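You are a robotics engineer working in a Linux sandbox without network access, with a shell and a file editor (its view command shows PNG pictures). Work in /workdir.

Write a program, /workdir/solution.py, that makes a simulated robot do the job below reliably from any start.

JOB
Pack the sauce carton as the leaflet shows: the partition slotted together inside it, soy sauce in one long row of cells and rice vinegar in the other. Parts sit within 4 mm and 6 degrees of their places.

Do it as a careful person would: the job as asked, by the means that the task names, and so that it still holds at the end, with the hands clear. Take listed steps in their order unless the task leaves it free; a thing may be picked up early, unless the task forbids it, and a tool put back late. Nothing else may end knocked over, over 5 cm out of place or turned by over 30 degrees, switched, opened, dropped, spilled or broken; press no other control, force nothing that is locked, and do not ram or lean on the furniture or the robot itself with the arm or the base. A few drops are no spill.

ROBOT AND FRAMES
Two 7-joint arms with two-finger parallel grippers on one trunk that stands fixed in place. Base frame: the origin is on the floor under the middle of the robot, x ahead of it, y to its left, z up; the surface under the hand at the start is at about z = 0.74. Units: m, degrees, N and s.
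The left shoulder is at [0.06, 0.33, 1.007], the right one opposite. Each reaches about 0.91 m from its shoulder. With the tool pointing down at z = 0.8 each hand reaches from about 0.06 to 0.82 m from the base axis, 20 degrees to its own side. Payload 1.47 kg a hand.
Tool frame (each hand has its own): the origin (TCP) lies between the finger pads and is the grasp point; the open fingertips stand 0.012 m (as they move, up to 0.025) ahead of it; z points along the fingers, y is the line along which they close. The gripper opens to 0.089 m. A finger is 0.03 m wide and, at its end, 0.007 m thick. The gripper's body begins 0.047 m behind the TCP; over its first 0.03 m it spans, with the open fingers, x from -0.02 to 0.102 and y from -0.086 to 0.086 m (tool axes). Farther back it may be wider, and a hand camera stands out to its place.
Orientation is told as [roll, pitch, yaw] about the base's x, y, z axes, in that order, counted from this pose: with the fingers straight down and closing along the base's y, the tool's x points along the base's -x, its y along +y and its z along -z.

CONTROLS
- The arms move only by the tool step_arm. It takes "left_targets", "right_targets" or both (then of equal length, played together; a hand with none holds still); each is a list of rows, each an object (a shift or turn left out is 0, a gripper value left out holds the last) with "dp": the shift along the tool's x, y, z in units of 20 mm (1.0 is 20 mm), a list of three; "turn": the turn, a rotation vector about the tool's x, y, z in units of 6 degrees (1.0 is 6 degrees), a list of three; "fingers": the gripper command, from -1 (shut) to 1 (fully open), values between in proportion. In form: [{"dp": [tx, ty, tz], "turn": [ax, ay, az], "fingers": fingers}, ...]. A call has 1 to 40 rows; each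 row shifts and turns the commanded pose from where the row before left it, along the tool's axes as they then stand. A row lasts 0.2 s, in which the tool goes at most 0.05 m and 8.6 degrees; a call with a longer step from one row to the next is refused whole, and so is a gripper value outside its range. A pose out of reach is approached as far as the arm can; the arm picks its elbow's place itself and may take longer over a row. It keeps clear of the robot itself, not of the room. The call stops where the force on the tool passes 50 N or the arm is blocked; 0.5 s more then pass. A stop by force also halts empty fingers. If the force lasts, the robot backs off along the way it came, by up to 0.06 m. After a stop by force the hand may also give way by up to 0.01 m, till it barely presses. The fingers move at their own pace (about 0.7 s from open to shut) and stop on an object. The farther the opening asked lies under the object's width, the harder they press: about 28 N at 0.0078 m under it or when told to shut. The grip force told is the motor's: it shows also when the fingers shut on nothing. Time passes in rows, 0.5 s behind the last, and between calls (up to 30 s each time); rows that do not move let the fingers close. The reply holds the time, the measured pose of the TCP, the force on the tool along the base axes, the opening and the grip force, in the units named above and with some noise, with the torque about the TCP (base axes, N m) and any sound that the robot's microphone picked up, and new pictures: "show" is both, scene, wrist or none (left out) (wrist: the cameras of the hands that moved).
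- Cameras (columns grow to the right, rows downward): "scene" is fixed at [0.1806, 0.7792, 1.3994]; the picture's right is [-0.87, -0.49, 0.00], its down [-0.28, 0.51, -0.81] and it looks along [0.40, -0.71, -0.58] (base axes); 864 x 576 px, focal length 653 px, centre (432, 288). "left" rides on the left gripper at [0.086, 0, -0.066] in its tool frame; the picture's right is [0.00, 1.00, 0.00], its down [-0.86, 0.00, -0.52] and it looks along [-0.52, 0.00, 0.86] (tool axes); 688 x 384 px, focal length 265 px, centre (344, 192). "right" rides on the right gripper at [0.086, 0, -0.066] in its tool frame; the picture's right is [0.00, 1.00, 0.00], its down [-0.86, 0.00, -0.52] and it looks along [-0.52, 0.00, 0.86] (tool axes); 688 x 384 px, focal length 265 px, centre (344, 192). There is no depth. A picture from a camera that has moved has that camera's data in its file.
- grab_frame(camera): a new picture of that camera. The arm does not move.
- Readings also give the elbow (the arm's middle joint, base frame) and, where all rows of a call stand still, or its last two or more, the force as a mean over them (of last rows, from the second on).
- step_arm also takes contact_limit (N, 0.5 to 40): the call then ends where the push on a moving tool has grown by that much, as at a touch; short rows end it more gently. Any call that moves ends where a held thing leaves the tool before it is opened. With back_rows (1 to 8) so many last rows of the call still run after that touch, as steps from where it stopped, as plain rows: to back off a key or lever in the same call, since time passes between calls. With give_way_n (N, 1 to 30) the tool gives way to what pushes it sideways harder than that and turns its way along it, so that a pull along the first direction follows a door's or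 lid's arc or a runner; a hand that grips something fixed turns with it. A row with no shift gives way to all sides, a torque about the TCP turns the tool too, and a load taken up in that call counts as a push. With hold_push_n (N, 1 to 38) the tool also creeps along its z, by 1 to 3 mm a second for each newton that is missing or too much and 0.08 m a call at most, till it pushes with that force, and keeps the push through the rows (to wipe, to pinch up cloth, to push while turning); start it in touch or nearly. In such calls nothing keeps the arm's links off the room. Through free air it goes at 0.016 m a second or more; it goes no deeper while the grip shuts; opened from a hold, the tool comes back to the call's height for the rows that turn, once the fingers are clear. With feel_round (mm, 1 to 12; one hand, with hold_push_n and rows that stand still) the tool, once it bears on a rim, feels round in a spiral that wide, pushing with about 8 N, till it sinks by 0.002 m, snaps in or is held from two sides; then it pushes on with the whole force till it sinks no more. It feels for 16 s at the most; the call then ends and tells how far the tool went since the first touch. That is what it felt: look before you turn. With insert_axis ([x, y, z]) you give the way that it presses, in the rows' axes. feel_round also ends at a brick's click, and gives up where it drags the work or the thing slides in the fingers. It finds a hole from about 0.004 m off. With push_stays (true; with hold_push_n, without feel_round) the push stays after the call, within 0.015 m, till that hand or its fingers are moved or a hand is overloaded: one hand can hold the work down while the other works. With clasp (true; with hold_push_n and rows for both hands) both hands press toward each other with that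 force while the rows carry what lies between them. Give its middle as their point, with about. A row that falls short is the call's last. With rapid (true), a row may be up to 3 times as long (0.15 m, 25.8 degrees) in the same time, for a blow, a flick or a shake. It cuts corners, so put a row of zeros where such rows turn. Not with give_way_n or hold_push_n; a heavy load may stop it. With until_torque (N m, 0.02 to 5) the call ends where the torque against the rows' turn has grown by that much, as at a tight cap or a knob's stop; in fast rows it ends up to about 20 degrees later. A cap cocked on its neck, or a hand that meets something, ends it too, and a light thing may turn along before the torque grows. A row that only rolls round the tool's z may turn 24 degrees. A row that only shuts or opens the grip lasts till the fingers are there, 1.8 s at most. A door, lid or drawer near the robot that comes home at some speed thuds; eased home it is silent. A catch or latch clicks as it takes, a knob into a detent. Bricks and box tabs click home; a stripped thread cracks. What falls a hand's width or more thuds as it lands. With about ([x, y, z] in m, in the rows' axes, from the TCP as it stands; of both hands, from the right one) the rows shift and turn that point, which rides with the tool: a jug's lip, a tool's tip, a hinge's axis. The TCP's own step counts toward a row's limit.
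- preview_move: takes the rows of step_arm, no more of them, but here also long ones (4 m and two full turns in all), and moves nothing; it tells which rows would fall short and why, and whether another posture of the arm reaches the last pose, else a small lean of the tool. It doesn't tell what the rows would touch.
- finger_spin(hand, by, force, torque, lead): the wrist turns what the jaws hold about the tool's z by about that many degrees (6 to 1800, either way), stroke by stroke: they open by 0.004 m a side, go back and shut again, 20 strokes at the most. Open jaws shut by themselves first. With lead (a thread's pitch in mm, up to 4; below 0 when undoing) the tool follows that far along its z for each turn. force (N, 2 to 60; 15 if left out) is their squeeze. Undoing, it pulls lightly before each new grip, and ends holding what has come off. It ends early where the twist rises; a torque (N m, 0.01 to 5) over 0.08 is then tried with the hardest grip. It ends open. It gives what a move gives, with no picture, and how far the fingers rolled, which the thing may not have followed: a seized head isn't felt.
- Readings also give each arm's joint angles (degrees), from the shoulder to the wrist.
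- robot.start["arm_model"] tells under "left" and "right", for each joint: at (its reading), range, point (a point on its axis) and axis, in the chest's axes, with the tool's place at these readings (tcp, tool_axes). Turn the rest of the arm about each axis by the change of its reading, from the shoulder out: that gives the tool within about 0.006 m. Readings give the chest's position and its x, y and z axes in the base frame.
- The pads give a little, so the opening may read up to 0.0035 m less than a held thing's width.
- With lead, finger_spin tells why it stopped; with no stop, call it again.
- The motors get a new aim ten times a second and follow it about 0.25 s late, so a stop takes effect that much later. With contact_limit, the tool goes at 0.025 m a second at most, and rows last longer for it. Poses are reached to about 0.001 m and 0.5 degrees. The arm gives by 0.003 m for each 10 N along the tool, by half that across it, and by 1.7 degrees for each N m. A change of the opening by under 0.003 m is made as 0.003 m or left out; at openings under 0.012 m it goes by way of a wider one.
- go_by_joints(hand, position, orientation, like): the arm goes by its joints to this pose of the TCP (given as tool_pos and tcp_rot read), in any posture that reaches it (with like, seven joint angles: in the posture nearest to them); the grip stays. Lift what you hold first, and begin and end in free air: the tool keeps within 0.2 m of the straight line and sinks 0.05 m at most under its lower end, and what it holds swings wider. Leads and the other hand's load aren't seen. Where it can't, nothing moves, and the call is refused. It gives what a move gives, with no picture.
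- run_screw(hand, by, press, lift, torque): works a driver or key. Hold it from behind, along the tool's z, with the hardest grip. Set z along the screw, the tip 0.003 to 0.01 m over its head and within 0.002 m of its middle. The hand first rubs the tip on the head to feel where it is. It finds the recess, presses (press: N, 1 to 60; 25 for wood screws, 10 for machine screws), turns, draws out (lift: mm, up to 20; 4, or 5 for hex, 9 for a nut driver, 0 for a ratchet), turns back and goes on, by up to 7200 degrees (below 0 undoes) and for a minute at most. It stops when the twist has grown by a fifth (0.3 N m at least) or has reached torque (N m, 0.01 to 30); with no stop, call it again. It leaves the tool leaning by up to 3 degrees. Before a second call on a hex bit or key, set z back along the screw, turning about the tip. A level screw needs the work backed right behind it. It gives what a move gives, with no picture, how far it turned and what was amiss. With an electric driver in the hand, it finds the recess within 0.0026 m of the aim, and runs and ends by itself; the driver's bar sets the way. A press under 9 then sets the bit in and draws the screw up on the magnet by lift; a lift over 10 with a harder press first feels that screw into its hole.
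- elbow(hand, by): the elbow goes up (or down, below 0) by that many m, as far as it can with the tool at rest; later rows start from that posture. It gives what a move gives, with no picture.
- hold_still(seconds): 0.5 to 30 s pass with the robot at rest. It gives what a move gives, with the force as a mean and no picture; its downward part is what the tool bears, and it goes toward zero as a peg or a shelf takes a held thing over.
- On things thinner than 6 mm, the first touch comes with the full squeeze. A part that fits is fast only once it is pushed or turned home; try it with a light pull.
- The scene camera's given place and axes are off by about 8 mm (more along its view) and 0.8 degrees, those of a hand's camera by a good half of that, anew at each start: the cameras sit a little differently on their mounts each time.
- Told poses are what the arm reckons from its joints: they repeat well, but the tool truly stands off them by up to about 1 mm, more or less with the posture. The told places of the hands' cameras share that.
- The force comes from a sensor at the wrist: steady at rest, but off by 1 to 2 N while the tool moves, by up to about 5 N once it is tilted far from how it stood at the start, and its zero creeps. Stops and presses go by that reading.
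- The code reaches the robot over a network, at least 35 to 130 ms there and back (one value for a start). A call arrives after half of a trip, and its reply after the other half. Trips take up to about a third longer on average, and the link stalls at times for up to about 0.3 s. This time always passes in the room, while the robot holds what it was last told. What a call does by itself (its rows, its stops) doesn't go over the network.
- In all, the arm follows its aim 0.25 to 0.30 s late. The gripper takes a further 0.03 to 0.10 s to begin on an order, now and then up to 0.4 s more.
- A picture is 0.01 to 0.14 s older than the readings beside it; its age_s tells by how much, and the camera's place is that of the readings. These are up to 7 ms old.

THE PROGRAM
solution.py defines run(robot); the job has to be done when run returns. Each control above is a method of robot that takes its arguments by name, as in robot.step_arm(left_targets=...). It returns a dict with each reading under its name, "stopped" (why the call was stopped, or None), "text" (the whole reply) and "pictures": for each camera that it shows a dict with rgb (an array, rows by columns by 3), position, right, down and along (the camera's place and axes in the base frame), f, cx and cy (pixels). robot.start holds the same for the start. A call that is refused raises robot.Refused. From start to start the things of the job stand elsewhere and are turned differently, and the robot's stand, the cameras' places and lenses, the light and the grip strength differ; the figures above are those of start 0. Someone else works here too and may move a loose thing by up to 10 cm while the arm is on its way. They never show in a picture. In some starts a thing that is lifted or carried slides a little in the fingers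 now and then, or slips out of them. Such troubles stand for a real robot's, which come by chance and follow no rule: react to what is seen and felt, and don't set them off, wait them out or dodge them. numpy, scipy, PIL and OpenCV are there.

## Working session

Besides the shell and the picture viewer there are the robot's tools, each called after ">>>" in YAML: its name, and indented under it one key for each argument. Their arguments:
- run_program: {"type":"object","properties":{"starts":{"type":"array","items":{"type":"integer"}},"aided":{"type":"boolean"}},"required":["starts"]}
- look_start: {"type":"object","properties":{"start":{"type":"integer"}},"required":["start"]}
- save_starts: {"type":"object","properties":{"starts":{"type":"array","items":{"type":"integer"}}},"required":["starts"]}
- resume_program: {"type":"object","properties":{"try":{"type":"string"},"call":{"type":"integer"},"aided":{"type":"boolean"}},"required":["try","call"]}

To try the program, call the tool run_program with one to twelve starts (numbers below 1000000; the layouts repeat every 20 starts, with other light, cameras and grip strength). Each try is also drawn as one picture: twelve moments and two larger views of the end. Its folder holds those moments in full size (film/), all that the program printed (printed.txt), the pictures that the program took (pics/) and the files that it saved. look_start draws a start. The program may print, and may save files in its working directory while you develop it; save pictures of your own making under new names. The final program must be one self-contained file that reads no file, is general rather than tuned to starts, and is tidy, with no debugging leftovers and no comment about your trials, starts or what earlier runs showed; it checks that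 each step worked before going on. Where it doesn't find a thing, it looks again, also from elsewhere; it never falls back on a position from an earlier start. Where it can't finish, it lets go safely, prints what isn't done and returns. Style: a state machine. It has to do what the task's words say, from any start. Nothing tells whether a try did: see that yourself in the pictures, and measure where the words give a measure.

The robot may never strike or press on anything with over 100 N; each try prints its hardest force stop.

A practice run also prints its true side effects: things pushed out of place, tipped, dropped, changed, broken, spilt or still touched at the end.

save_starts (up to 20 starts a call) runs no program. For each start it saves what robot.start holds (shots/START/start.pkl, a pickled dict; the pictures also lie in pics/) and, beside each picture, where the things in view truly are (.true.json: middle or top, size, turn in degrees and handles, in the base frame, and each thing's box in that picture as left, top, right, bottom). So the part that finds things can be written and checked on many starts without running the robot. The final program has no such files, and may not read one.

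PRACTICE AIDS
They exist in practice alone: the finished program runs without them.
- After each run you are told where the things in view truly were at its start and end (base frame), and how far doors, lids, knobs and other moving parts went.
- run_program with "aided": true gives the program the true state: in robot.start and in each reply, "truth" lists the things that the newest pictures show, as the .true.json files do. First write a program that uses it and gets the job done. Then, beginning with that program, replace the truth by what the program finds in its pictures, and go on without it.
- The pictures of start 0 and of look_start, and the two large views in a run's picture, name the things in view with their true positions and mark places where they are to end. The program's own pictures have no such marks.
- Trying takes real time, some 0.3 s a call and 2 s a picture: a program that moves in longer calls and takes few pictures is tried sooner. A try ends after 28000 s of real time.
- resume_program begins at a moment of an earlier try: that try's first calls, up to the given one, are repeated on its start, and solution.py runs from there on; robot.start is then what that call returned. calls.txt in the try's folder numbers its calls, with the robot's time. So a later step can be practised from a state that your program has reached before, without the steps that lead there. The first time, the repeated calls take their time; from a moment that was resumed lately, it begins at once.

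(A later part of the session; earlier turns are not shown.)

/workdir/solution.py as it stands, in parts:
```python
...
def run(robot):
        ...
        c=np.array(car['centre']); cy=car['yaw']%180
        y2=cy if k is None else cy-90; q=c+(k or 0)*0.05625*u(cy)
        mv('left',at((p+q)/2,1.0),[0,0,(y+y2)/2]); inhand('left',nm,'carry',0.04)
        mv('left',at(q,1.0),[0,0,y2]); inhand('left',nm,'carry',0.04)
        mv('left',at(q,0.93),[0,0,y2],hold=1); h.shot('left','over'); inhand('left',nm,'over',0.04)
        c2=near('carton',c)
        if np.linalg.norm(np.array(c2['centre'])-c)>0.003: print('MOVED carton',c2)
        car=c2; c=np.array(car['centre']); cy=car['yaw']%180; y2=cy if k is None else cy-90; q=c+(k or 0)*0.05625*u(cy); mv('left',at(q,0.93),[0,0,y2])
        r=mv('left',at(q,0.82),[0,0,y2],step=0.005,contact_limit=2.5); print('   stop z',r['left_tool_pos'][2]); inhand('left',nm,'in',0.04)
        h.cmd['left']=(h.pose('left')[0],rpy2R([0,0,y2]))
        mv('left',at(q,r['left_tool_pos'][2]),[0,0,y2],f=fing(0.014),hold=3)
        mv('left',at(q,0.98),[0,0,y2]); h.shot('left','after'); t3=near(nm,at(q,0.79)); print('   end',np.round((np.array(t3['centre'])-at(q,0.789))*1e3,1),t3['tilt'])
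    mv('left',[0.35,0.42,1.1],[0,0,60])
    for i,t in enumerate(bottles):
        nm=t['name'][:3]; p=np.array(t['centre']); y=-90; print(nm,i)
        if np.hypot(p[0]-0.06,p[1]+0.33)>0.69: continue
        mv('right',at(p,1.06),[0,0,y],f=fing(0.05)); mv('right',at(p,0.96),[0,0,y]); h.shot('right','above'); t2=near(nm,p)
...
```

```bash
cd /workdir; cat > dev/cond.py <<'E'
import sys,re,numpy as np
prev=None
for l in open(sys.argv[1]):
    m=re.match(r'\s+(\w+) t ([\d.]+) \[(.*)\] tilt (\d+) w ([\d.]+) ([\d.]+)',l)
    if m:
        v=np.array(m[3].split(),float)
        if m[1]=='grip' or (prev is not None and np.abs(v-prev).max()>1.8 and float(m[5])>0): print('  ',m[1],m[2],np.round(v,1),m[4],m[5],m[6],end=';')
        prev=v
    else: print(('\n' if not l.startswith(' ') else ' ')+l.strip()[:110],end='')
print()
E
for s in 0 20 40; do python3 dev/cond.py runs/004_start$s/printed.txt | cut -c1-420; done
```

```text
long  None   grip 9.0 [-0.6 -0.3 40.2] 0 0.0039 25.9;   carry 14.5 [-0.  -0.4 42.6] 0 0.0039 25.7; stop z 0.8318 end [0. 0. 0.] 1
short 0   grip 32.0 [ 0.8 -0.4 40. ] 0 0.0039 25.8;   carry 40.3 [ 1.6  1.4 44.7] 0 0.0039 25.5; stop z 0.8584 end [-1. -1.  0.] 0
short -1   grip 56.7 [-0.1 -0.2 40.3] 0 0.0039 25.4; stop z 0.8584 end [-1.   0.2  0. ] 0
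short 1   grip 81.9 [ 1.1 -0.3 40.7] 0 0.0039 25.7; stop z 0.8584 end [-1.  -1.2  0. ] 0
soy 0
soy 1   grip 110.6 [-0.4 -0.7 70.1] 0 0.0261 27.8;   lift 112.0 [-1.2  1.7 95.9] 1 0.0264 21.9; stop z 0.9144 end [  3.8 -53.1   0. ] 0
soy 2 !! stopped in row 3 (right hand): the force on the tool passed its limit at 58 N (the readings are from after    grip 133.9 [ 0.6 -1.2 29.9] 1 0.0441 27.4; stop z 0.998 end [2.2 3.6 0. ] 0
soy 3   grip 155.0 [ 0.2 -0.4 70.4] 0 0.0264 27.6; stop z 0.8903 end [-0.8  1.9  0. ] 0
ric 4   grip 177.9 [ 0.3 -0.6 70. ] 1 0.0261 28.4;   lift 180.4 [ -1.6  17.3 143.4] 11 0.0237 2.0; !! stopped in row 1 (right hand): the held thing left the tool; the commanded pose is now the measured one [] stop z 0.9155 end [  98.8 -246.9   -4. ] 0
ric 5 !! stopped in row 3 (right hand): the force on the tool passed its limit at 133 N (the readings are from after   grip 199.5 [ 1.1 -0.6 29.3] 1 0.0441 28.2; stop z 0.8803 end [ -2.2   0.4 211. ] 1
ric 6   grip 225.2 [-0.1  0.2 69.5] 0 0.0264 27.8; stop z 0.8885 end [0.2 0.1 0. ] 0
ric 7   grip 251.7 [ 0.7 -0.1 70.1] 1 0.0264 28.3;   lift 252.9 [ 0.6 -0.5 95.4] 0 0.0264 27.8; stop z 0.9143 end [ 0.2 -0.6  0. ] 0

long  None   grip 9.5 [-0.6 -0.  40.2] 0 0.0041 20.9; stop z 0.8291 end [1. 0. 0.] 1
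short 0   grip 31.6 [ 0.1  0.2 40.4] 0 0.0041 20.7; stop z 0.8854 end [0. 1. 0.] 0
short -1   grip 54.0 [-0.3 -0.3 41.2] 0 0.0041 20.3; stop z 0.8585 end [1.  1.2 0. ] 0
short 1   grip 77.7 [ 0.9  0.5 40.5] 0 0.0041 20.7; stop z 0.8586 end [-1.   0.8  0. ] 0
soy 0
soy 1   grip 102.4 [ 38.1 176.9 245.7] 0 0.0 18.2; stop z 1.0588 end [102.8 -35.1  -4. ] 0
soy 2   grip 117.2 [252.1 370.4  70.1] 0 0.0 15.7; stop z 0.9977 end [104.7  21.1  -4. ] 0
soy 3   grip 133.9 [ 44.3 334.2  66. ] 0 0.0 15.7; stop z 0.9308 end [106.7  77.3  -4. ] 0
ric 4   grip 154.9 [ 83.1 278.3 133. ] 0 0.0 16.6; stop z 1.0258 end [ 101.3 -249.3   -4. ] 0
ric 5   grip 172.6 [248.6 336.2  53. ] 0 0.0 18.6; stop z 0.9851 end [ -13.7 -216.1   -4. ] 0
ric 6   grip 190.4 [110.5 279.3 103.8] 0 0.0 16.6; stop z 1.0295 !! stopped in row 6 (right hand): the arm was blocked (arm near the robot's body); the commanded pose is now t end [ -11.8 -159.9   -4. ] 0
ric 7   grip 212.0 [ 2.1 -0.5 71.9] 1 0.0264 23.3; stop z 0.9024 end [1.2 1.3 0. ] 0

long  None   grip 9.1 [ 0.5  0.1 40.2] 0 0.004 25.7; stop z 0.8291 end [0. 0. 0.] 0
short 0   grip 31.9 [-1.   0.1 39.9] 0 0.004 26.0; stop z 0.8585 end [ 0. -2.  0.] 0
short -1   grip 56.4 [-0.4 -0.3 40.9] 0 0.004 25.3; stop z 0.8586 end [-0.  -0.8  0. ] 0
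short 1   grip 79.8 [ 0.1  0.  40.6] 0 0.004 25.0; stop z 0.8587 end [ 0.  -0.2  0. ] 1
soy 0
soy 1   grip 107.6 [ 0.7  0.9 70.4] 0 0.026 27.9; stop z 0.8892 end [  1.8 -57.1   0. ] 0
soy 2 !! stopped in row 3 (right hand): the force on the tool passed its limit at 87 N (the readings are from after    grip 131.3 [-1.2  0.7 29. ] 3 0.0444 27.4; stop z 0.9986 end [ 2.2 -0.4  0. ] 0
soy 3   grip 149.3 [-1.  -0.3 69.5] 0 0.0264 28.1; stop z 0.8883 end [ 0.2 -0.1  0. ] 0
ric 4   grip 173.3 [-0.1  0.2 69.2] 0 0.026 28.2; stop z 0.9784 end [ 32.8 -83.9  90. ] 0
ric 5 !! stopped in row 3 (right hand): the force on the tool passed its limit at 94 N (the readings are from after    grip 192.6 [ 0.6 -0.3 28.6] 1 0.0444 27.2; stop z 0.879 end [-2.00e-01  1.40e+00  2.11e+02] 2
ric 6   grip 219.2 [ 0.4 -0.1 70.5] 0 0.0264 27.4; stop z 0.8895 end [ 0.7 -0.4  0. ] 0
ric 7   grip 242.9 [ 0.5 -0.4 70.4] 0 0.0264 27.9; stop z 0.8892 end [0.7 0.9 0. ] 0
```

```bash
cd /workdir; python3 - <<'E'
import pickle,cv2,numpy as np
S=pickle.load(open('runs/004_start40/shots.pkl','rb'))
ims=[s['pic']['rgb'][::-1,::-1,::-1] for s in S if s['cam']=='right']
tags=[s['tag'] for s in S if s['cam']=='right']
sel=[0,1,2,16,17,len(ims)-2]
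im=np.vstack([np.hstack([ims[i] for i in sel[k:k+2]]) for k in (0,2,4)])
cv2.imwrite('dev/v.jpg',cv2.resize(im,None,fx=1.15,fy=1.15,interpolation=cv2.INTER_CUBIC))
S=pickle.load(open('runs/004_start20/shots.pkl','rb'))
for s in S:
    if s['cam']=='right': print([l for l in s['last']['text'].split('\n') if not l.startswith(('left_','right_','chest','t:'))]); break
S=pickle.load(open('runs/004_start0/shots.pkl','rb'))
print(set(k for s in S for k in s['last']))
E
```

```text
["right hand out of reach, approached as far as the arm can: row 1 (row 1: the arm would meet the robot's body; short by 0.011 m and 0.0 degrees)", "right joints allow a turn about the tool's z of: [0.0, -360.0]"]
{'stops so far', 'left_tcp_rot', 'stopped', 'left_elbow', 'left_mean force', 'chest position', 'right_grasp_force', 'left_tool_pos', 'left_moment', 'right_ft_force', 'truth', 'left_grasp_force', 'right_tcp_rot', 'right_elbow', 'left_width', 'right_moment', 'right_width', "left joints allow a turn about the tool's z of", 'right_tool_pos', 'right_mean force', 'left_ft_force', 'right_joint angles', 'chest axes', 'text', 't', 'left_joint angles', "right joints allow a turn about the tool's z of"}
```

View /workdir/dev/v.jpg

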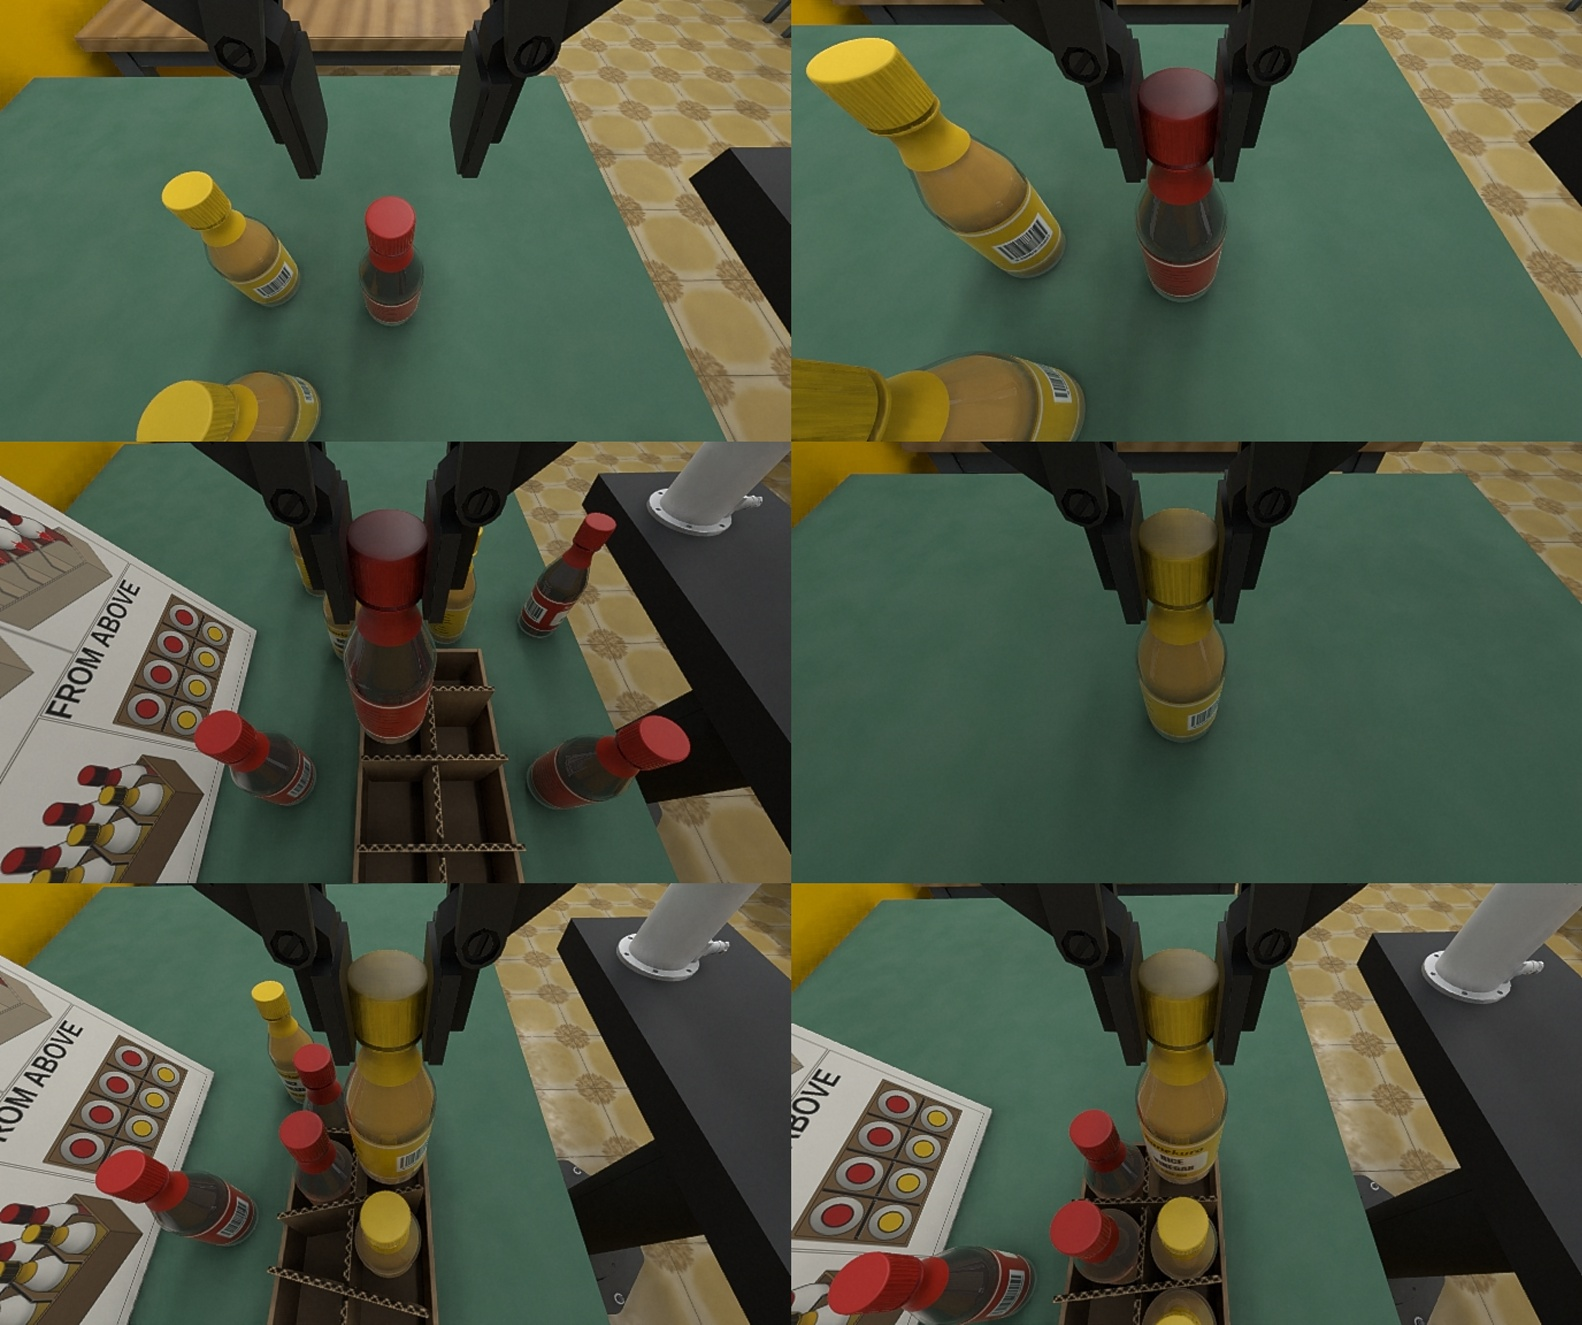

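```bash
cd /workdir; python3 - <<'E'
import pickle,numpy as np
for s0 in (20,40):
  S=pickle.load(open(f'runs/004_start{s0}/shots.pkl','rb'))
  n=0
  for s in S:
    h=s['cam']
    if h=='right' and s['tag']!='gripped' and n<9:
        n+=1
        l=s['last'];print(s0,s['tag'],l[h+'_tool_pos'],l[h+'_tcp_rot'],l[h+'_joint angles'],l[h+'_elbow'])
S=pickle.load(open(f'runs/004_start20/shots.pkl','rb'))
for s in S:
    h=s['cam']
    if h=='left' and s['tag'] in('above','over'):
        l=s['last'];print(s['tag'],l[h+'_tool_pos'],l[h+'_tcp_rot'],l[h+'_joint angles'],l[h+'_elbow'], l['right_tool_pos'],l['right_joint angles'][:1])
for s in range(0,20,3):
    d=pickle.load(open(f'shots/{s}/start.pkl','rb')); print(s,d['left_joint angles'],d['right_joint angles'])
E
```

```text
20 above [0.4427, -0.3635, 1.062] [0.0, 0.0, -71.1] [-146.8, -102.5, 24.4, 109.2, 77.7, 155.6, 175.1] [0.3201, -0.186, 0.9899]
20 over [0.4423, -0.3636, 1.0583] [-0.1, 0.0, -71.1] [-146.8, -103.2, 24.4, 109.8, 77.9, 155.7, 175.1] [0.3202, -0.186, 0.986]
20 above [0.3403, -0.6373, 0.9598] [0.0, 0.1, -69.3] [-159.6, -93.8, 56.7, 120.8, 74.9, 120.4, 145.9] [0.351, -0.2692, 1.0161]
20 over [0.4595, -0.4166, 1.0044] [-0.4, -0.1, -71.1] [-153.6, -112.1, 27.1, 114.6, 88.8, 154.9, 175.5] [0.33, -0.2228, 0.94]
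20 above [0.3041, -0.4344, 0.9619] [-1.2, 0.5, -68.6] [-131.1, -110.5, 41.7, 142.5, 59.6, 134.6, 151.0] [0.2761, -0.1358, 0.941]
20 over [0.4762, -0.4641, 0.9946] [-1.0, 0.4, -70.7] [-149.2, -104.6, 40.1, 110.6, 86.1, 141.8, 175.3] [0.3301, -0.2089, 0.9721]
20 above [0.4886, -0.4698, 0.9579] [-2.6, 1.7, -68.2] [-147.1, -106.4, 45.6, 110.6, 88.4, 138.2, 175.3] [0.3249, -0.203, 0.9588]
20 over [0.2176, -0.1937, 1.0452] [-3.0, 1.6, -70.0] [-117.8, -111.9, 10.4, 127.5, 21.8, 162.2, 149.3] [0.2042, -0.0769, 0.945]
20 above [0.2988, -0.4513, 0.9533] [-2.9, 1.6, -68.1] [-128.6, -106.2, 46.8, 142.7, 59.0, 128.4, 151.1] [0.2718, -0.126, 0.96]
40 above [0.5966, -0.2707, 0.9596] [-0.2, 0.0, -90.2] [53.5, 22.1, -55.1, 100.1, 19.4, 68.2, -96.8] [0.177, -0.2451, 1.267]
40 over [0.5822, 0.0597, 0.9944] [-0.1, 0.2, -91.7] [54.9, 43.5, -35.0, 55.8, 23.5, 86.7, -61.8] [0.2189, -0.1571, 1.1898]
40 above [0.3886, -0.1007, 0.8803] [0.1, 0.3, -89.5] [68.3, -7.5, -33.2, 139.3, -5.4, 46.9, -51.5] [0.0889, -0.3361, 1.303]
40 over [0.5816, 0.0623, 0.9984] [0.5, 0.3, -91.0] [53.3, 42.3, -30.9, 55.8, 20.3, 85.9, -60.9] [0.2201, -0.1608, 1.1929]
40 above [0.4275, 0.0983, 0.96] [0.2, 0.3, -90.1] [74.4, 20.5, -29.7, 94.7, 10.9, 67.4, -47.7] [0.1239, -0.1971, 1.2659]
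40 over [0.5785, 0.0066, 0.9945] [0.2, 0.2, -90.9] [55.8, 33.3, -34.0, 72.0, 18.3, 79.7, -66.0] [0.1951, -0.1841, 1.2279]
40 above [0.6766, -0.1807, 0.9595] [0.2, 0.2, -89.9] [35.6, 37.9, -34.1, 71.0, 20.9, 76.9, -87.4] [0.2509, -0.2288, 1.212]
40 over [0.5601, 0.0893, 0.9947] [0.2, 0.4, -90.8] [59.4, 43.9, -37.6, 56.0, 25.3, 86.6, -60.2] [0.206, -0.1448, 1.189]
40 above [0.5121, -0.0953, 0.8799] [0.2, 0.2, -89.7] [69.1, 17.8, -44.7, 115.5, 15.8, 52.5, -74.2] [0.1389, -0.2262, 1.2752]
above [0.558, 0.3729, 0.9504] [0.1, -0.2, 96.2] [35.7, 9.0, -42.8, 111.6, 6.7, 62.1, -93.7] [0.149, 0.31, 1.2902] [0.35, -0.4196, 1.1] [-101.7]
over [0.5516, 0.0923, 0.9301] [0.0, 0.1, 88.2] [53.5, 18.7, -31.5, 102.3, 11.1, 62.0, -73.6] [0.1628, 0.2371, 1.2702] [0.3501, -0.42, 1.0998] [-101.8]
above [0.5028, 0.3086, 0.9502] [-0.2, 0.2, 95.8] [39.4, -5.0, -35.8, 124.4, -3.2, 59.4, -78.9] [0.0919, 0.3429, 1.303] [0.3501, -0.4199, 1.0998] [-101.8]
over [0.5504, 0.0931, 0.9303] [0.0, 0.2, -1.8] [49.6, 17.8, -26.9, 102.5, 9.1, 62.0, -162.3] [0.1649, 0.243, 1.272] [0.35, -0.4199, 1.0997] [-101.7]
above [0.6162, 0.436, 0.9516] [-0.2, 0.0, 95.8] [29.3, 26.7, -49.3, 94.2, 21.5, 68.9, -109.0] [0.221, 0.2849, 1.253] [0.35, -0.42, 1.0996] [-101.7]
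over [0.5496, 0.0364, 0.9307] [0.1, -0.2, -1.8] [53.4, 23.0, -26.6, 95.6, 11.0, 64.0, -158.0] [0.1729, 0.2172, 1.2579] [0.35, -0.42, 1.0997] [-101.7]
above [0.4364, 0.4194, 0.9503] [-0.2, -0.1, 96.0] [30.2, -19.7, -40.3, 134.9, -14.6, 61.0, -85.3] [0.0241, 0.3902, 1.296] [0.35, -0.4199, 1.0996] [-101.7]
over [0.5528, 0.1497, 0.9298] [0.0, 0.0, -2.0] [51.9, 14.7, -34.7, 107.8, 9.6, 60.4, -168.8] [0.155, 0.2569, 1.279] [0.3499, -0.4199, 1.0997] [-101.7]
0 [61.3, -25.1, -22.9, 120.8, -9.6, 82.7, -138.5] [83.1, -26.4, -47.9, 114.2, -19.7, 84.5, -139.6]
3 [38.3, -15.4, -1.4, 116.2, -0.4, 79.2, -143.0] [59.6, -43.7, -37.9, 127.6, -25.1, 89.4, -149.6]
6 [40.0, -12.0, -1.1, 113.8, -0.2, 78.2, -141.0] [78.7, -34.1, -45.0, 120.1, -23.5, 85.8, -139.1]
9 [53.7, -9.6, -24.5, 118.3, -4.2, 70.5, -149.1] [77.2, -36.3, -44.0, 121.5, -24.3, 86.7, -139.1]
12 [38.2, -14.5, -1.0, 111.2, -0.3, 83.3, -142.8] [-57.0, -23.7, 43.3, 129.3, 17.2, 69.3, 157.5]
15 [61.1, -27.3, -22.9, 118.1, -10.2, 87.3, -138.9] [82.0, -29.0, -47.6, 117.6, -21.2, 83.4, -139.1]
18 [53.1, -27.8, -17.6, 122.0, -8.2, 84.8, -141.8] [85.5, -22.7, -50.3, 113.9, -17.7, 81.4, -139.9]
```

>>> save_starts:
  starts: [20,21,22,23,24,25,26,27,28,29,30,31,32,33,34,35,36,37,38,39]

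```text
shots/20: start.pkl, pics/000_scene.true.json, pics/000_right.true.json, pics/000_left.true.json
shots/21: start.pkl, pics/000_scene.true.json, pics/000_right.true.json, pics/000_left.true.json
shots/22: start.pkl, pics/000_scene.true.json, pics/000_right.true.json, pics/000_left.true.json
shots/23: start.pkl, pics/000_scene.true.json, pics/000_right.true.json, pics/000_left.true.json
shots/24: start.pkl, pics/000_scene.true.json, pics/000_right.true.json, pics/000_left.true.json
shots/25: start.pkl, pics/000_scene.true.json, pics/000_right.true.json, pics/000_left.true.json
shots/26: start.pkl, pics/000_scene.true.json, pics/000_right.true.json, pics/000_left.true.json
shots/27: start.pkl, pics/000_scene.true.json, pics/000_right.true.json, pics/000_left.true.json
shots/28: start.pkl, pics/000_scene.true.json, pics/000_right.true.json, pics/000_left.true.json
shots/29: start.pkl, pics/000_scene.true.json, pics/000_right.true.json, pics/000_left.true.json
shots/30: start.pkl, pics/000_scene.true.json, pics/000_right.true.json, pics/000_left.true.json
shots/31: start.pkl, pics/000_scene.true.json, pics/000_right.true.json, pics/000_left.true.json
shots/32: start.pkl, pics/000_scene.true.json, pics/000_right.true.json, pics/000_left.true.json
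shots/33: start.pkl, pics/000_scene.true.json, pics/000_right.true.json, pics/000_left.true.json
shots/34: start.pkl, pics/000_scene.true.json, pics/000_right.true.json, pics/000_left.true.json
shots/35: start.pkl, pics/000_scene.true.json, pics/000_right.true.json, pics/000_left.true.json
shots/36: start.pkl, pics/000_scene.true.json, pics/000_right.true.json, pics/000_left.true.json
shots/37: start.pkl, pics/000_scene.true.json, pics/000_right.true.json, pics/000_left.true.json
shots/38: start.pkl, pics/000_scene.true.json, pics/000_right.true.json, pics/000_left.true.json
shots/39: start.pkl, pics/000_scene.true.json, pics/000_right.true.json, pics/000_left.true.json
```

```bash
cd /workdir; python3 - <<'E'
import pickle,numpy as np
for s in list(range(0,20))+[20,21,22,25]:
    d=pickle.load(open(f'shots/{s}/start.pkl','rb')); print(s,np.round(d['left_joint angles']).astype(int),np.round(d['right_joint angles']).astype(int),np.round(d['right_tool_pos'],2),np.round(d['right_elbow'],2))
for s in (0,20):
    m=pickle.load(open(f'shots/{s}/start.pkl','rb'))['arm_model']['right']; print(m['axis'])
E
```

```text
0 [  61  -25  -23  121  -10   83 -138] [  83  -26  -48  114  -20   84 -140] [ 0.43 -0.18  1.08] [ 0.09 -0.43  1.28]
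1 [  69  -20  -39  117  -13   79 -145] [ -70   26   89  106  -27   75 -154] [ 0.55 -0.27  1.  ] [ 0.15 -0.43  1.27]
2 [  32   -6   10  110    1   76 -138] [-56 -29  41 129  19  74 156] [ 0.43 -0.37  1.01] [ 0.03 -0.22  1.28]
3 [  38  -15   -1  116    0   79 -143] [  60  -44  -38  128  -25   89 -150] [ 0.38 -0.31  1.07] [ 0.   -0.5   1.25]
4 [  40  -14  -14  119   -3   74 -153] [  81  -31  -46  118  -22   86 -139] [ 0.42 -0.2   1.07] [ 0.08 -0.45  1.28]
5 [  12    4   20   90   -2   86 -149] [  76  -25  -65  118  -23   74 -160] [ 0.49 -0.33  1.01] [ 0.08 -0.44  1.28]
6 [  40  -12   -1  114    0   78 -141] [  79  -34  -45  120  -24   86 -139] [ 0.41 -0.21  1.07] [ 0.07 -0.47  1.27]
7 [  53   -8  -22  111   -3   77 -149] [  82  -27  -50  124  -21   74 -139] [ 0.43 -0.18  1.02] [ 0.09 -0.44  1.28]
8 [  38  -14    0  109    0   84 -142] [  61  -32  -46  120  -23   84 -158] [ 0.44 -0.33  1.06] [ 0.03 -0.46  1.27]
9 [  54  -10  -24  118   -4   70 -149] [  77  -36  -44  122  -24   87 -139] [ 0.4  -0.23  1.07] [ 0.06 -0.48  1.26]
10 [  34   -8  -18  120   -3   68 -162] [  81  -28  -50  126  -22   74 -139] [ 0.42 -0.19  1.01] [ 0.08 -0.44  1.28]
11 [  25   11   17   94   -3   76 -137] [-76 -24  47 126  18  72 143] [ 0.43 -0.48  1.01] [ 0.08 -0.24  1.29]
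12 [  38  -14   -1  111    0   83 -143] [-57 -24  43 129  17  69 158] [ 0.44 -0.38  0.99] [ 0.04 -0.24  1.29]
13 [  79  -18  -48  124  -14   69 -143] [  78  -32  -68  121  -31   75 -158] [ 0.49 -0.35  0.99] [ 0.08 -0.48  1.27]
14 [  27   -6    2  112    0   74 -151] [-80 -24  67 113  23  78 160] [ 0.5  -0.33  1.03] [ 0.09 -0.22  1.28]
15 [  61  -27  -23  118  -10   87 -139] [  82  -29  -48  118  -21   83 -139] [ 0.42 -0.19  1.07] [ 0.08 -0.44  1.28]
16 [  40  -13  -14  122   -3   70 -153] [  75  -40  -43  126  -26   86 -139] [ 0.39 -0.24  1.06] [ 0.06 -0.49  1.26]
17 [  35  -11  -14  124   -3   67 -158] [  84  -26  -48  115  -19   83 -140] [ 0.43 -0.18  1.07] [ 0.09 -0.43  1.28]
18 [  53  -28  -18  122   -8   85 -142] [  86  -23  -50  114  -18   81 -140] [ 0.44 -0.16  1.07] [ 0.09 -0.42  1.29]
19 [  72  -38  -54  127  -30   79 -149] [  55  -10  -25  116   -5   73 -149] [ 0.44 -0.13  1.03] [ 0.08 -0.35  1.3 ]
20 [  61  -29  -23  120  -11   86 -139] [-27   8 -15  96   2  77 137] [ 0.45 -0.67  1.04] [ 0.13 -0.38  1.29]
21 [  39  -16  -14  118   -4   77 -154] [  83  -24  -52  125  -19   71 -140] [ 0.43 -0.17  1.  ] [ 0.09 -0.42  1.29]
22 [  26    5   11   92   -1   83 -142] [  63  -39  -46  127  -27   83 -153] [ 0.42 -0.32  1.04] [ 0.02 -0.49  1.26]
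25 [  50  -16  -12  116   -4   80 -141] [  65  -31  -48  125  -23   78 -153] [ 0.44 -0.29  1.03] [ 0.04 -0.46  1.28]
[[0.0, 0.0, 1.0], [-0.9928, 0.1196, 0.0], [-0.0532, -0.4415, 0.8957], [-0.586, 0.7401, 0.33], [0.7594, 0.6437, -0.0951], [-0.647, 0.7625, -0.0051], [0.0041, -0.0032, -1.0]]
[[0.0, 0.0, 1.0], [0.4579, 0.889, 0.0], [0.1157, -0.0596, 0.9915], [0.6735, 0.7384, -0.0342], [0.7144, -0.6621, -0.2263], [0.6795, 0.7337, -0.0018], [-0.0022, -0.0003, -1.0]]
```

```bash
mkdir -p /workdir/dev/src; cd /workdir/dev/src; cat > a_head.py <<'E'
"""Pack the sauce carton: slot the partition together inside it, then fill one long
row of cells with soy sauce and the other with rice vinegar.

Lengths are in metres and angles in degrees, in the robot's base frame unless a name
says otherwise.
"""
import itertools
from dataclasses import dataclass, field, replace

import cv2
import numpy as np
from scipy import ndimage
from scipy.optimize import least_squares
from scipy.spatial.transform import Rotation

# ----------------------------------------------------------------------------------
# The things and the gripper
# ----------------------------------------------------------------------------------
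TABLE = 0.74                       # height of the table top
CARD = 0.004                       # thickness of the carton's and the strips' card
CARTON = np.array([0.229, 0.117, 0.066])
STRIP_LENGTH = {"long": 0.219, "short": 0.107}
STRIP_HEIGHT = 0.090
CELL = np.array([0.05625, 0.0565])  # distance between cells, along and across the carton
HOLDER = np.array([0.250, 0.215, 0.026])
HOLDER_FLOOR = 0.010               # a strip in the holder stands this high over the table
BOTTLE_HEIGHT = 0.150
BOTTLE_RADIUS = 0.024
CAP_RADIUS = 0.0133
FULL_OPENING = 0.0888

UP = np.array([0.0, 0.0, 1.0])
POINTING_DOWN = np.diag([-1.0, 1.0, -1.0])


class Setback(Exception):
    """A step did not work; the state machine looks again and retries."""


# ----------------------------------------------------------------------------------
# Geometry
# ----------------------------------------------------------------------------------
def heading(angle):
    """The level unit vector at this angle from the x axis."""
    return np.array([np.cos(np.radians(angle)), np.sin(np.radians(angle)), 0.0])


def bearing(vector):
    return float(np.degrees(np.arctan2(vector[1], vector[0])))


def wrap(angle, period=360.0):
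    return (angle + period / 2) % period - period / 2


def unit(vectors):
    return vectors / np.maximum(np.linalg.norm(vectors, axis=-1, keepdims=True), 1e-12)


def at_height(point, z):
    return np.array([point[0], point[1], z])


def gap(a, b):
    """The level distance between two points."""
    return float(np.hypot(a[0] - b[0], a[1] - b[1]))


def turned(yaw=0.0, pitch=0.0, roll=0.0):
    cy, cp, cr = np.cos(np.radians([yaw, pitch, roll]))
    sy, sp, sr = np.sin(np.radians([yaw, pitch, roll]))
    return np.array([[cy * cp, cy * sp * sr - sy * cr, cy * sp * cr + sy * sr],
                     [sy * cp, sy * sp * sr + cy * cr, sy * sp * cr - cy * sr],
                     [-sp, cp * sr, cp * cr]])


@dataclass(frozen=True, eq=False)
class Frame:
    """A rigid placement: origin p, and axes in the columns of R."""
    p: np.ndarray
    R: np.ndarray

    def __matmul__(self, other):
        return Frame(self.p + self.R @ other.p, self.R @ other.R)

    def inverse(self):
        return Frame(-self.R.T @ self.p, self.R.T)

    def to_world(self, points):
        return np.asarray(points) @ self.R.T + self.p

    def to_local(self, points):
        return (np.asarray(points) - self.p) @ self.R

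    @property
    def yaw(self):
        return bearing(self.R[:, 0])

    @property
    def lean(self):
        return float(np.degrees(np.arccos(np.clip(self.R[2, 2], -1, 1))))


def upright(point, yaw=0.0):
    return Frame(np.asarray(point, float), turned(yaw))


@dataclass(frozen=True, eq=False)
class Pose:
    """A pose of a hand. The yaw is not wrapped, so it also tells how the wrist is
    wound; the pitch tips the fingers toward the side that the camera is on."""
    p: np.ndarray
    yaw: float
    pitch: float = 0.0
    roll: float = 0.0

    @property
    def frame(self):
        return Frame(self.p, turned(self.yaw, self.pitch, self.roll) @ POINTING_DOWN)

    def shifted(self, shift):
        return replace(self, p=self.p + shift)

    def at_height(self, z):
        return replace(self, p=at_height(self.p, z))

    def toward(self, other, share):
        return Pose(*(a + share * (b - a) for a, b in zip(vars(self).values(), vars(other).values())))


def pose_of(frame, near_yaw):
    roll, pitch, yaw = Rotation.from_matrix(frame.R @ POINTING_DOWN).as_euler("xyz", degrees=True)
    return Pose(frame.p, near_yaw + wrap(yaw - near_yaw), pitch, roll)


def waypoints(poses, step, turn):
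    """The poses along a path, at most `step` and `turn` apart, without the first."""
    out = []
    for a, b in zip(poses, poses[1:]):
        angle = np.linalg.norm([b.yaw - a.yaw, b.pitch - a.pitch, b.roll - a.roll])
        count = max(1, int(np.ceil(max(np.linalg.norm(b.p - a.p) / step, angle / turn))))
        out += [a.toward(b, (k + 1) / count) for k in range(count)]
    return out


E
cat > b_arm.py <<'E'
# ----------------------------------------------------------------------------------
# Arms
# ----------------------------------------------------------------------------------
class Arm:
    """One arm: what it can reach, and moves that check where they ended."""

    MAX_ROWS = 40
    WIND_MARGIN = 28.0

    def __init__(self, robot, side):
        self.robot, self.side = robot, side
        self.sign = 1.0 if side == "left" else -1.0
        model = robot.start["arm_model"][side]
        joints = np.array(model["point"])
        axis = np.array(model["axis"][6])
        lever = np.array(model["tcp"]) - joints[5]
        self.shoulder = joints[0] + robot.start["chest position"]
        self.span = np.linalg.norm(joints[3] - joints[1]) + np.linalg.norm(joints[4] - joints[3])
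        self.tool_length = abs(lever @ axis)
        self.wrist_offset = np.linalg.norm(np.cross(lever, axis))
        self.reading = robot.start
        start = self.tool
        self.aim = pose_of(start, self.yaw_for(start.p, self.read("joint angles")[6] + 180.0))

    def read(self, name):
        return self.reading[f"{self.side}_{name}"]

    @property
    def tool(self):
        roll, pitch, yaw = self.read("tcp_rot")
        return Frame(np.array(self.read("tool_pos")), turned(yaw, pitch, roll) @ POINTING_DOWN)

    @property
    def pose(self):
        return pose_of(self.tool, self.aim.yaw)

    @property
    def opening(self):
        return self.read("width")

    # The wind is the hand's yaw counted from the wrist's end stop, where the camera
    # faces the shoulder; at 180 the camera is on the far side.
    def yaw_for(self, point, wind):
        return bearing(point - self.shoulder) + self.sign * wind

    def wind(self, pose):
        return self.sign * (pose.yaw - bearing(pose.p - self.shoulder))

    def unwound(self, pose):
        """The same pose with the yaw at which the wrist can take it."""
        return replace(pose, yaw=self.yaw_for(pose.p, self.wind(pose) % 360.0))

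    def slack(self, pose):
        """How much farther the arm could stretch in this pose; below 0 it can't take it."""
        if not self.WIND_MARGIN <= self.wind(pose) <= 360.0 - self.WIND_MARGIN:
            return -1.0
        axis = pose.frame.R[:, 2]
        root = pose.p - self.tool_length * axis - self.shoulder
        along = root @ axis
        wrist = np.hypot(along, np.linalg.norm(root - along * axis) - self.wrist_offset)
        if wrist < 0.17 or gap(root, (0, 0)) < 0.16:
            return -1.0
        return self.span - 0.008 - wrist

    def rows(self, poses, step, turn):
        rows, last = [], self.aim.frame
        for pose in waypoints([self.aim, *poses], step, turn):
            change = last.inverse() @ pose.frame
            spin = Rotation.from_matrix(change.R).as_rotvec(degrees=True)
            rows.append(({"dp": list(change.p / 0.02), "turn": list(spin / 6.0)}, pose))
            last = pose.frame
        return rows

    def can_follow(self, poses):
        """Whether the robot's own preview finds every pose of this path within reach."""
        rows = [row for row, _ in self.rows(poses, 0.25, 45.0)]
        try:
            reply = self.robot.preview_move(**{f"{self.side}_targets": rows})
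        except self.robot.Refused:
            return False
        return "fall short" not in reply["text"]

    def send(self, rows, **options):
        self.reading = self.robot.step_arm(**{f"{self.side}_targets": rows}, **options)
        return self.reading["stopped"]

    def go(self, *poses, speed=0.2, opening=None, touch=None):
        """Move through the poses. With `touch` (N), stop at a push that strong and
        return True. Any other stop, or a miss of the last pose, is a setback."""
        rows = self.rows(poses, speed * 0.2, 8.0)
        if opening is not None:
            rows[0][0]["fingers"] = 2 * opening / FULL_OPENING - 1
        options = {"contact_limit": touch} if touch else {}
        for first in range(0, len(rows), self.MAX_ROWS):
            batch = rows[first:first + self.MAX_ROWS]
            stopped = self.send([row for row, _ in batch], **options)
            path = [self.aim] + [pose for _, pose in batch]
            nearest = min(path, key=self.miss)
            if touch and stopped and "as much as was asked" in stopped:
                self.aim = replace(nearest, p=self.tool.p)
                return True
            if stopped or "approached as far" in self.reading["text"] or self.miss(path[-1]) > 0.006:
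                self.aim = pose_of(self.tool, nearest.yaw)
                raise Setback(f"the {self.side} arm did not get to its pose: {stopped or 'out of reach'}")
            self.aim = path[-1]
        return False

    def miss(self, pose):
        """How far the hand is from a pose, with a turn counted at 0.1 m from the tool."""
        tool, wanted = self.tool, pose.frame
        return np.linalg.norm(tool.p - wanted.p) + 0.07 * np.linalg.norm(tool.R - wanted.R)

    def corrected(self, pose):
        """The aim that makes up for the arm's present sag on the way to a near pose."""
        now, aim = self.pose, self.aim
        return Pose(pose.p + aim.p - now.p, pose.yaw + aim.yaw - now.yaw,
                    pose.pitch + aim.pitch - now.pitch, pose.roll + aim.roll - now.roll)

    def settle(self, pose):
        """Go to a near pose, and once more by what the readings say is still missing."""
        self.go(self.corrected(pose), speed=0.1)
        if self.miss(pose) > 0.0004:
            self.go(self.corrected(pose), speed=0.1)

    def set_fingers(self, opening):
        """Open or shut the fingers, and wait until they are at rest."""
        self.send([{"fingers": 2 * opening / FULL_OPENING - 1}])
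        for _ in range(3):
            before = self.opening
            if abs(before - opening) < 0.002 or self.read("grasp_force") > 10:
                break
            self.send([{}])
        if self.reading["stopped"]:
            self.aim = self.pose


E
cd /workdir; cat dev/src/a_head.py dev/src/b_arm.py > solution.py; cat >> solution.py <<'E'
def run(robot):
    L,R=Arm(robot,'left'),Arm(robot,'right')
    log=open('log.txt','w')
    def P(*a): print(*a,file=log,flush=True)
    P(L.span,L.tool_length,L.wrist_offset,L.wind(L.aim),R.wind(R.aim))
    for a in (L,R):
        p=np.array([0.36,a.sign*0.45,1.12])
        a.go(a.aim.at_height(1.12),Pose(p,a.yaw_for(p,180)))
        P(a.read('joint angles'),a.read('elbow'))
    a=R
    for z,pitch,wind in [(0.88,0,180),(1.05,0,180),(0.88,30,180),(1.05,30,180),(1.05,45,180),(0.93,30,120),(0.93,30,240),(0.9,0,40)]:
        lo,hi=0.55,0.95
        for _ in range(7):
            r=(lo+hi)/2; p=at_height(a.shoulder+r*heading(20),z); q=Pose(p,a.yaw_for(p,wind),pitch)
            m=at_height(a.shoulder+0.55*heading(20),1.1)
            if a.can_follow([replace(q,p=m),q]): lo=r
            else: hi=r
        P(z,pitch,wind,'max r',round(lo,3),'slack',round(a.slack(replace(q,p=at_height(a.shoulder+lo*heading(20),z))),4))
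    for r in (0.2,0.3,0.45,0.65):
      for az in (-20,45):
        out=[]
        for pitch in (0,30):
          for wind in (10,20,30,60,180,300,330,340,350):
            p=at_height(a.shoulder+r*heading(az),0.9); q=Pose(p,a.yaw_for(p,wind),pitch)
            out.append(('Y' if a.can_follow([q.at_height(1.1),q]) else 'n')+('+' if a.slack(q)>0 else '-'))
        P(r,az,' '.join(out))
    P(robot.preview_move(right_targets=[{'dp':[0,0,1]}])['text'])
    P(robot.step_arm(right_targets=[{}])['text'])
E
```

```text
(no output)
```

>>> run_program:
  starts: [20]

```text
start 20: the program ran to its end; ended at 25 s after 204 calls; force stops 0; side effects: none; picture: runs/006_start20/film.png
truly, at the start (base frame, m): open sauce carton middle [0.552, 0.093, 0.773], turned -92.0 degrees; long partition strip middle [0.558, 0.373, 0.795], turned -84.0 degrees; short partition strip middle [0.504, 0.309, 0.795], turned -84.0 degrees; short partition strip middle [0.616, 0.437, 0.795], turned -84.0 degrees; short partition strip middle [0.437, 0.419, 0.795], turned -84.0 degrees; soy sauce bottle middle [0.683, 0.085, 0.815], turned 11.0 degrees; soy sauce bottle middle [0.597, -0.27, 0.815], turned 43.0 degrees; soy sauce bottle middle [0.388, -0.099, 0.815], turned -134.0 degrees; soy sauce bottle middle [0.428, 0.098, 0.815], turned -21.0 degrees; rice vinegar bottle middle [0.677, -0.181, 0.815], turned 83.0 degrees; rice vinegar bottle middle [0.51, -0.094, 0.815], turned 28.0 degrees; rice vinegar bottle middle [0.709, -0.288, 0.815], turned -13.0 degrees; rice vinegar bottle middle [0.627, -0.071, 0.815], turned 166.0 degrees; strip holder middle [0.533, 0.37, 0.753], turned -84.0 degrees
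truly, at the end (base frame, m): open sauce carton middle [0.552, 0.093, 0.773], turned -92.0 degrees; long partition strip middle [0.558, 0.373, 0.795], turned -84.0 degrees; short partition strip middle [0.504, 0.309, 0.795], turned -84.0 degrees; short partition strip middle [0.616, 0.437, 0.795], turned -84.0 degrees; short partition strip middle [0.437, 0.419, 0.795], turned -84.0 degrees; soy sauce bottle middle [0.683, 0.085, 0.815], turned 11.0 degrees; soy sauce bottle middle [0.597, -0.27, 0.815], turned 43.0 degrees; soy sauce bottle middle [0.388, -0.099, 0.815], turned -134.0 degrees; soy sauce bottle middle [0.428, 0.098, 0.815], turned -21.0 degrees; rice vinegar bottle middle [0.677, -0.181, 0.815], turned 83.0 degrees; rice vinegar bottle middle [0.51, -0.094, 0.815], turned 28.0 degrees; rice vinegar bottle middle [0.709, -0.288, 0.815], turned -13.0 degrees; rice vinegar bottle middle [0.627, -0.071, 0.815], turned 166.0 degrees; strip holder middle [0.533, 0.37, 0.753], turned -84.0 degrees
```

```bash
cd /workdir; cat $(ls -d runs/*_start20 | tail -1)/log.txt | grep -v "^left_\|^right_\|^chest"
```

```text
0.6488193381098577 0.24680365 0.07603631825280925 29.971069580847086 318.50818632272956
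[-0.5, -30.1, -15.0, 118.5, -7.3, 90.8, 8.4] [-0.0431, 0.3432, 1.286]
[-5.9, -29.7, -11.0, 118.8, -5.7, 90.5, 6.2] [-0.041, -0.3302, 1.287]
0.88 0 180 max r 0.716 slack -0.0099
1.05 0 180 max r 0.659 slack -0.0105
0.88 30 180 max r 0.841 slack -0.0124
1.05 30 180 max r 0.803 slack -0.0108
1.05 45 180 max r 0.859 slack -0.0112
0.93 30 120 max r 0.769 slack -0.0112
0.93 30 240 max r 0.769 slack -0.0112
0.9 0 40 max r 0.712 slack -0.0108
0.2 -20 Y- Y- Y+ Y+ Y+ Y+ Y+ Y- Y- Y- Y- Y+ Y+ n- Y+ Y+ Y- Y-
0.2 45 Y- Y- Y+ Y+ Y+ Y+ Y+ Y- Y- Y- Y- Y+ Y+ n- Y+ Y+ Y- Y-
0.3 -20 Y- Y- Y+ Y+ Y+ Y+ Y+ Y- Y- Y- Y- Y+ Y+ Y- Y+ Y+ Y- Y-
0.3 45 Y- Y- Y+ Y+ Y+ Y+ Y+ Y- Y- Y- Y- Y+ Y+ Y- Y+ Y+ Y- Y-
0.45 -20 Y- Y- Y+ Y+ Y+ Y+ Y+ Y- Y- Y- Y- Y+ Y+ Y+ Y+ Y+ Y- Y-
0.45 45 Y- Y- Y+ Y+ Y+ Y+ Y+ Y- Y- Y- Y- Y+ Y+ Y+ Y+ Y+ Y- Y-
0.65 -20 n- n- n+ n+ n+ n+ n+ n- n- n- n- n- n- Y+ n- n- n- n-
0.65 45 n- n- n+ n+ n+ n+ n+ n- n- n- n- n- n- Y+ n- n- n- n-
every row is in reach
t: 25.2
right joints allow a turn about the tool's z of: [250.0, -260.0]
```

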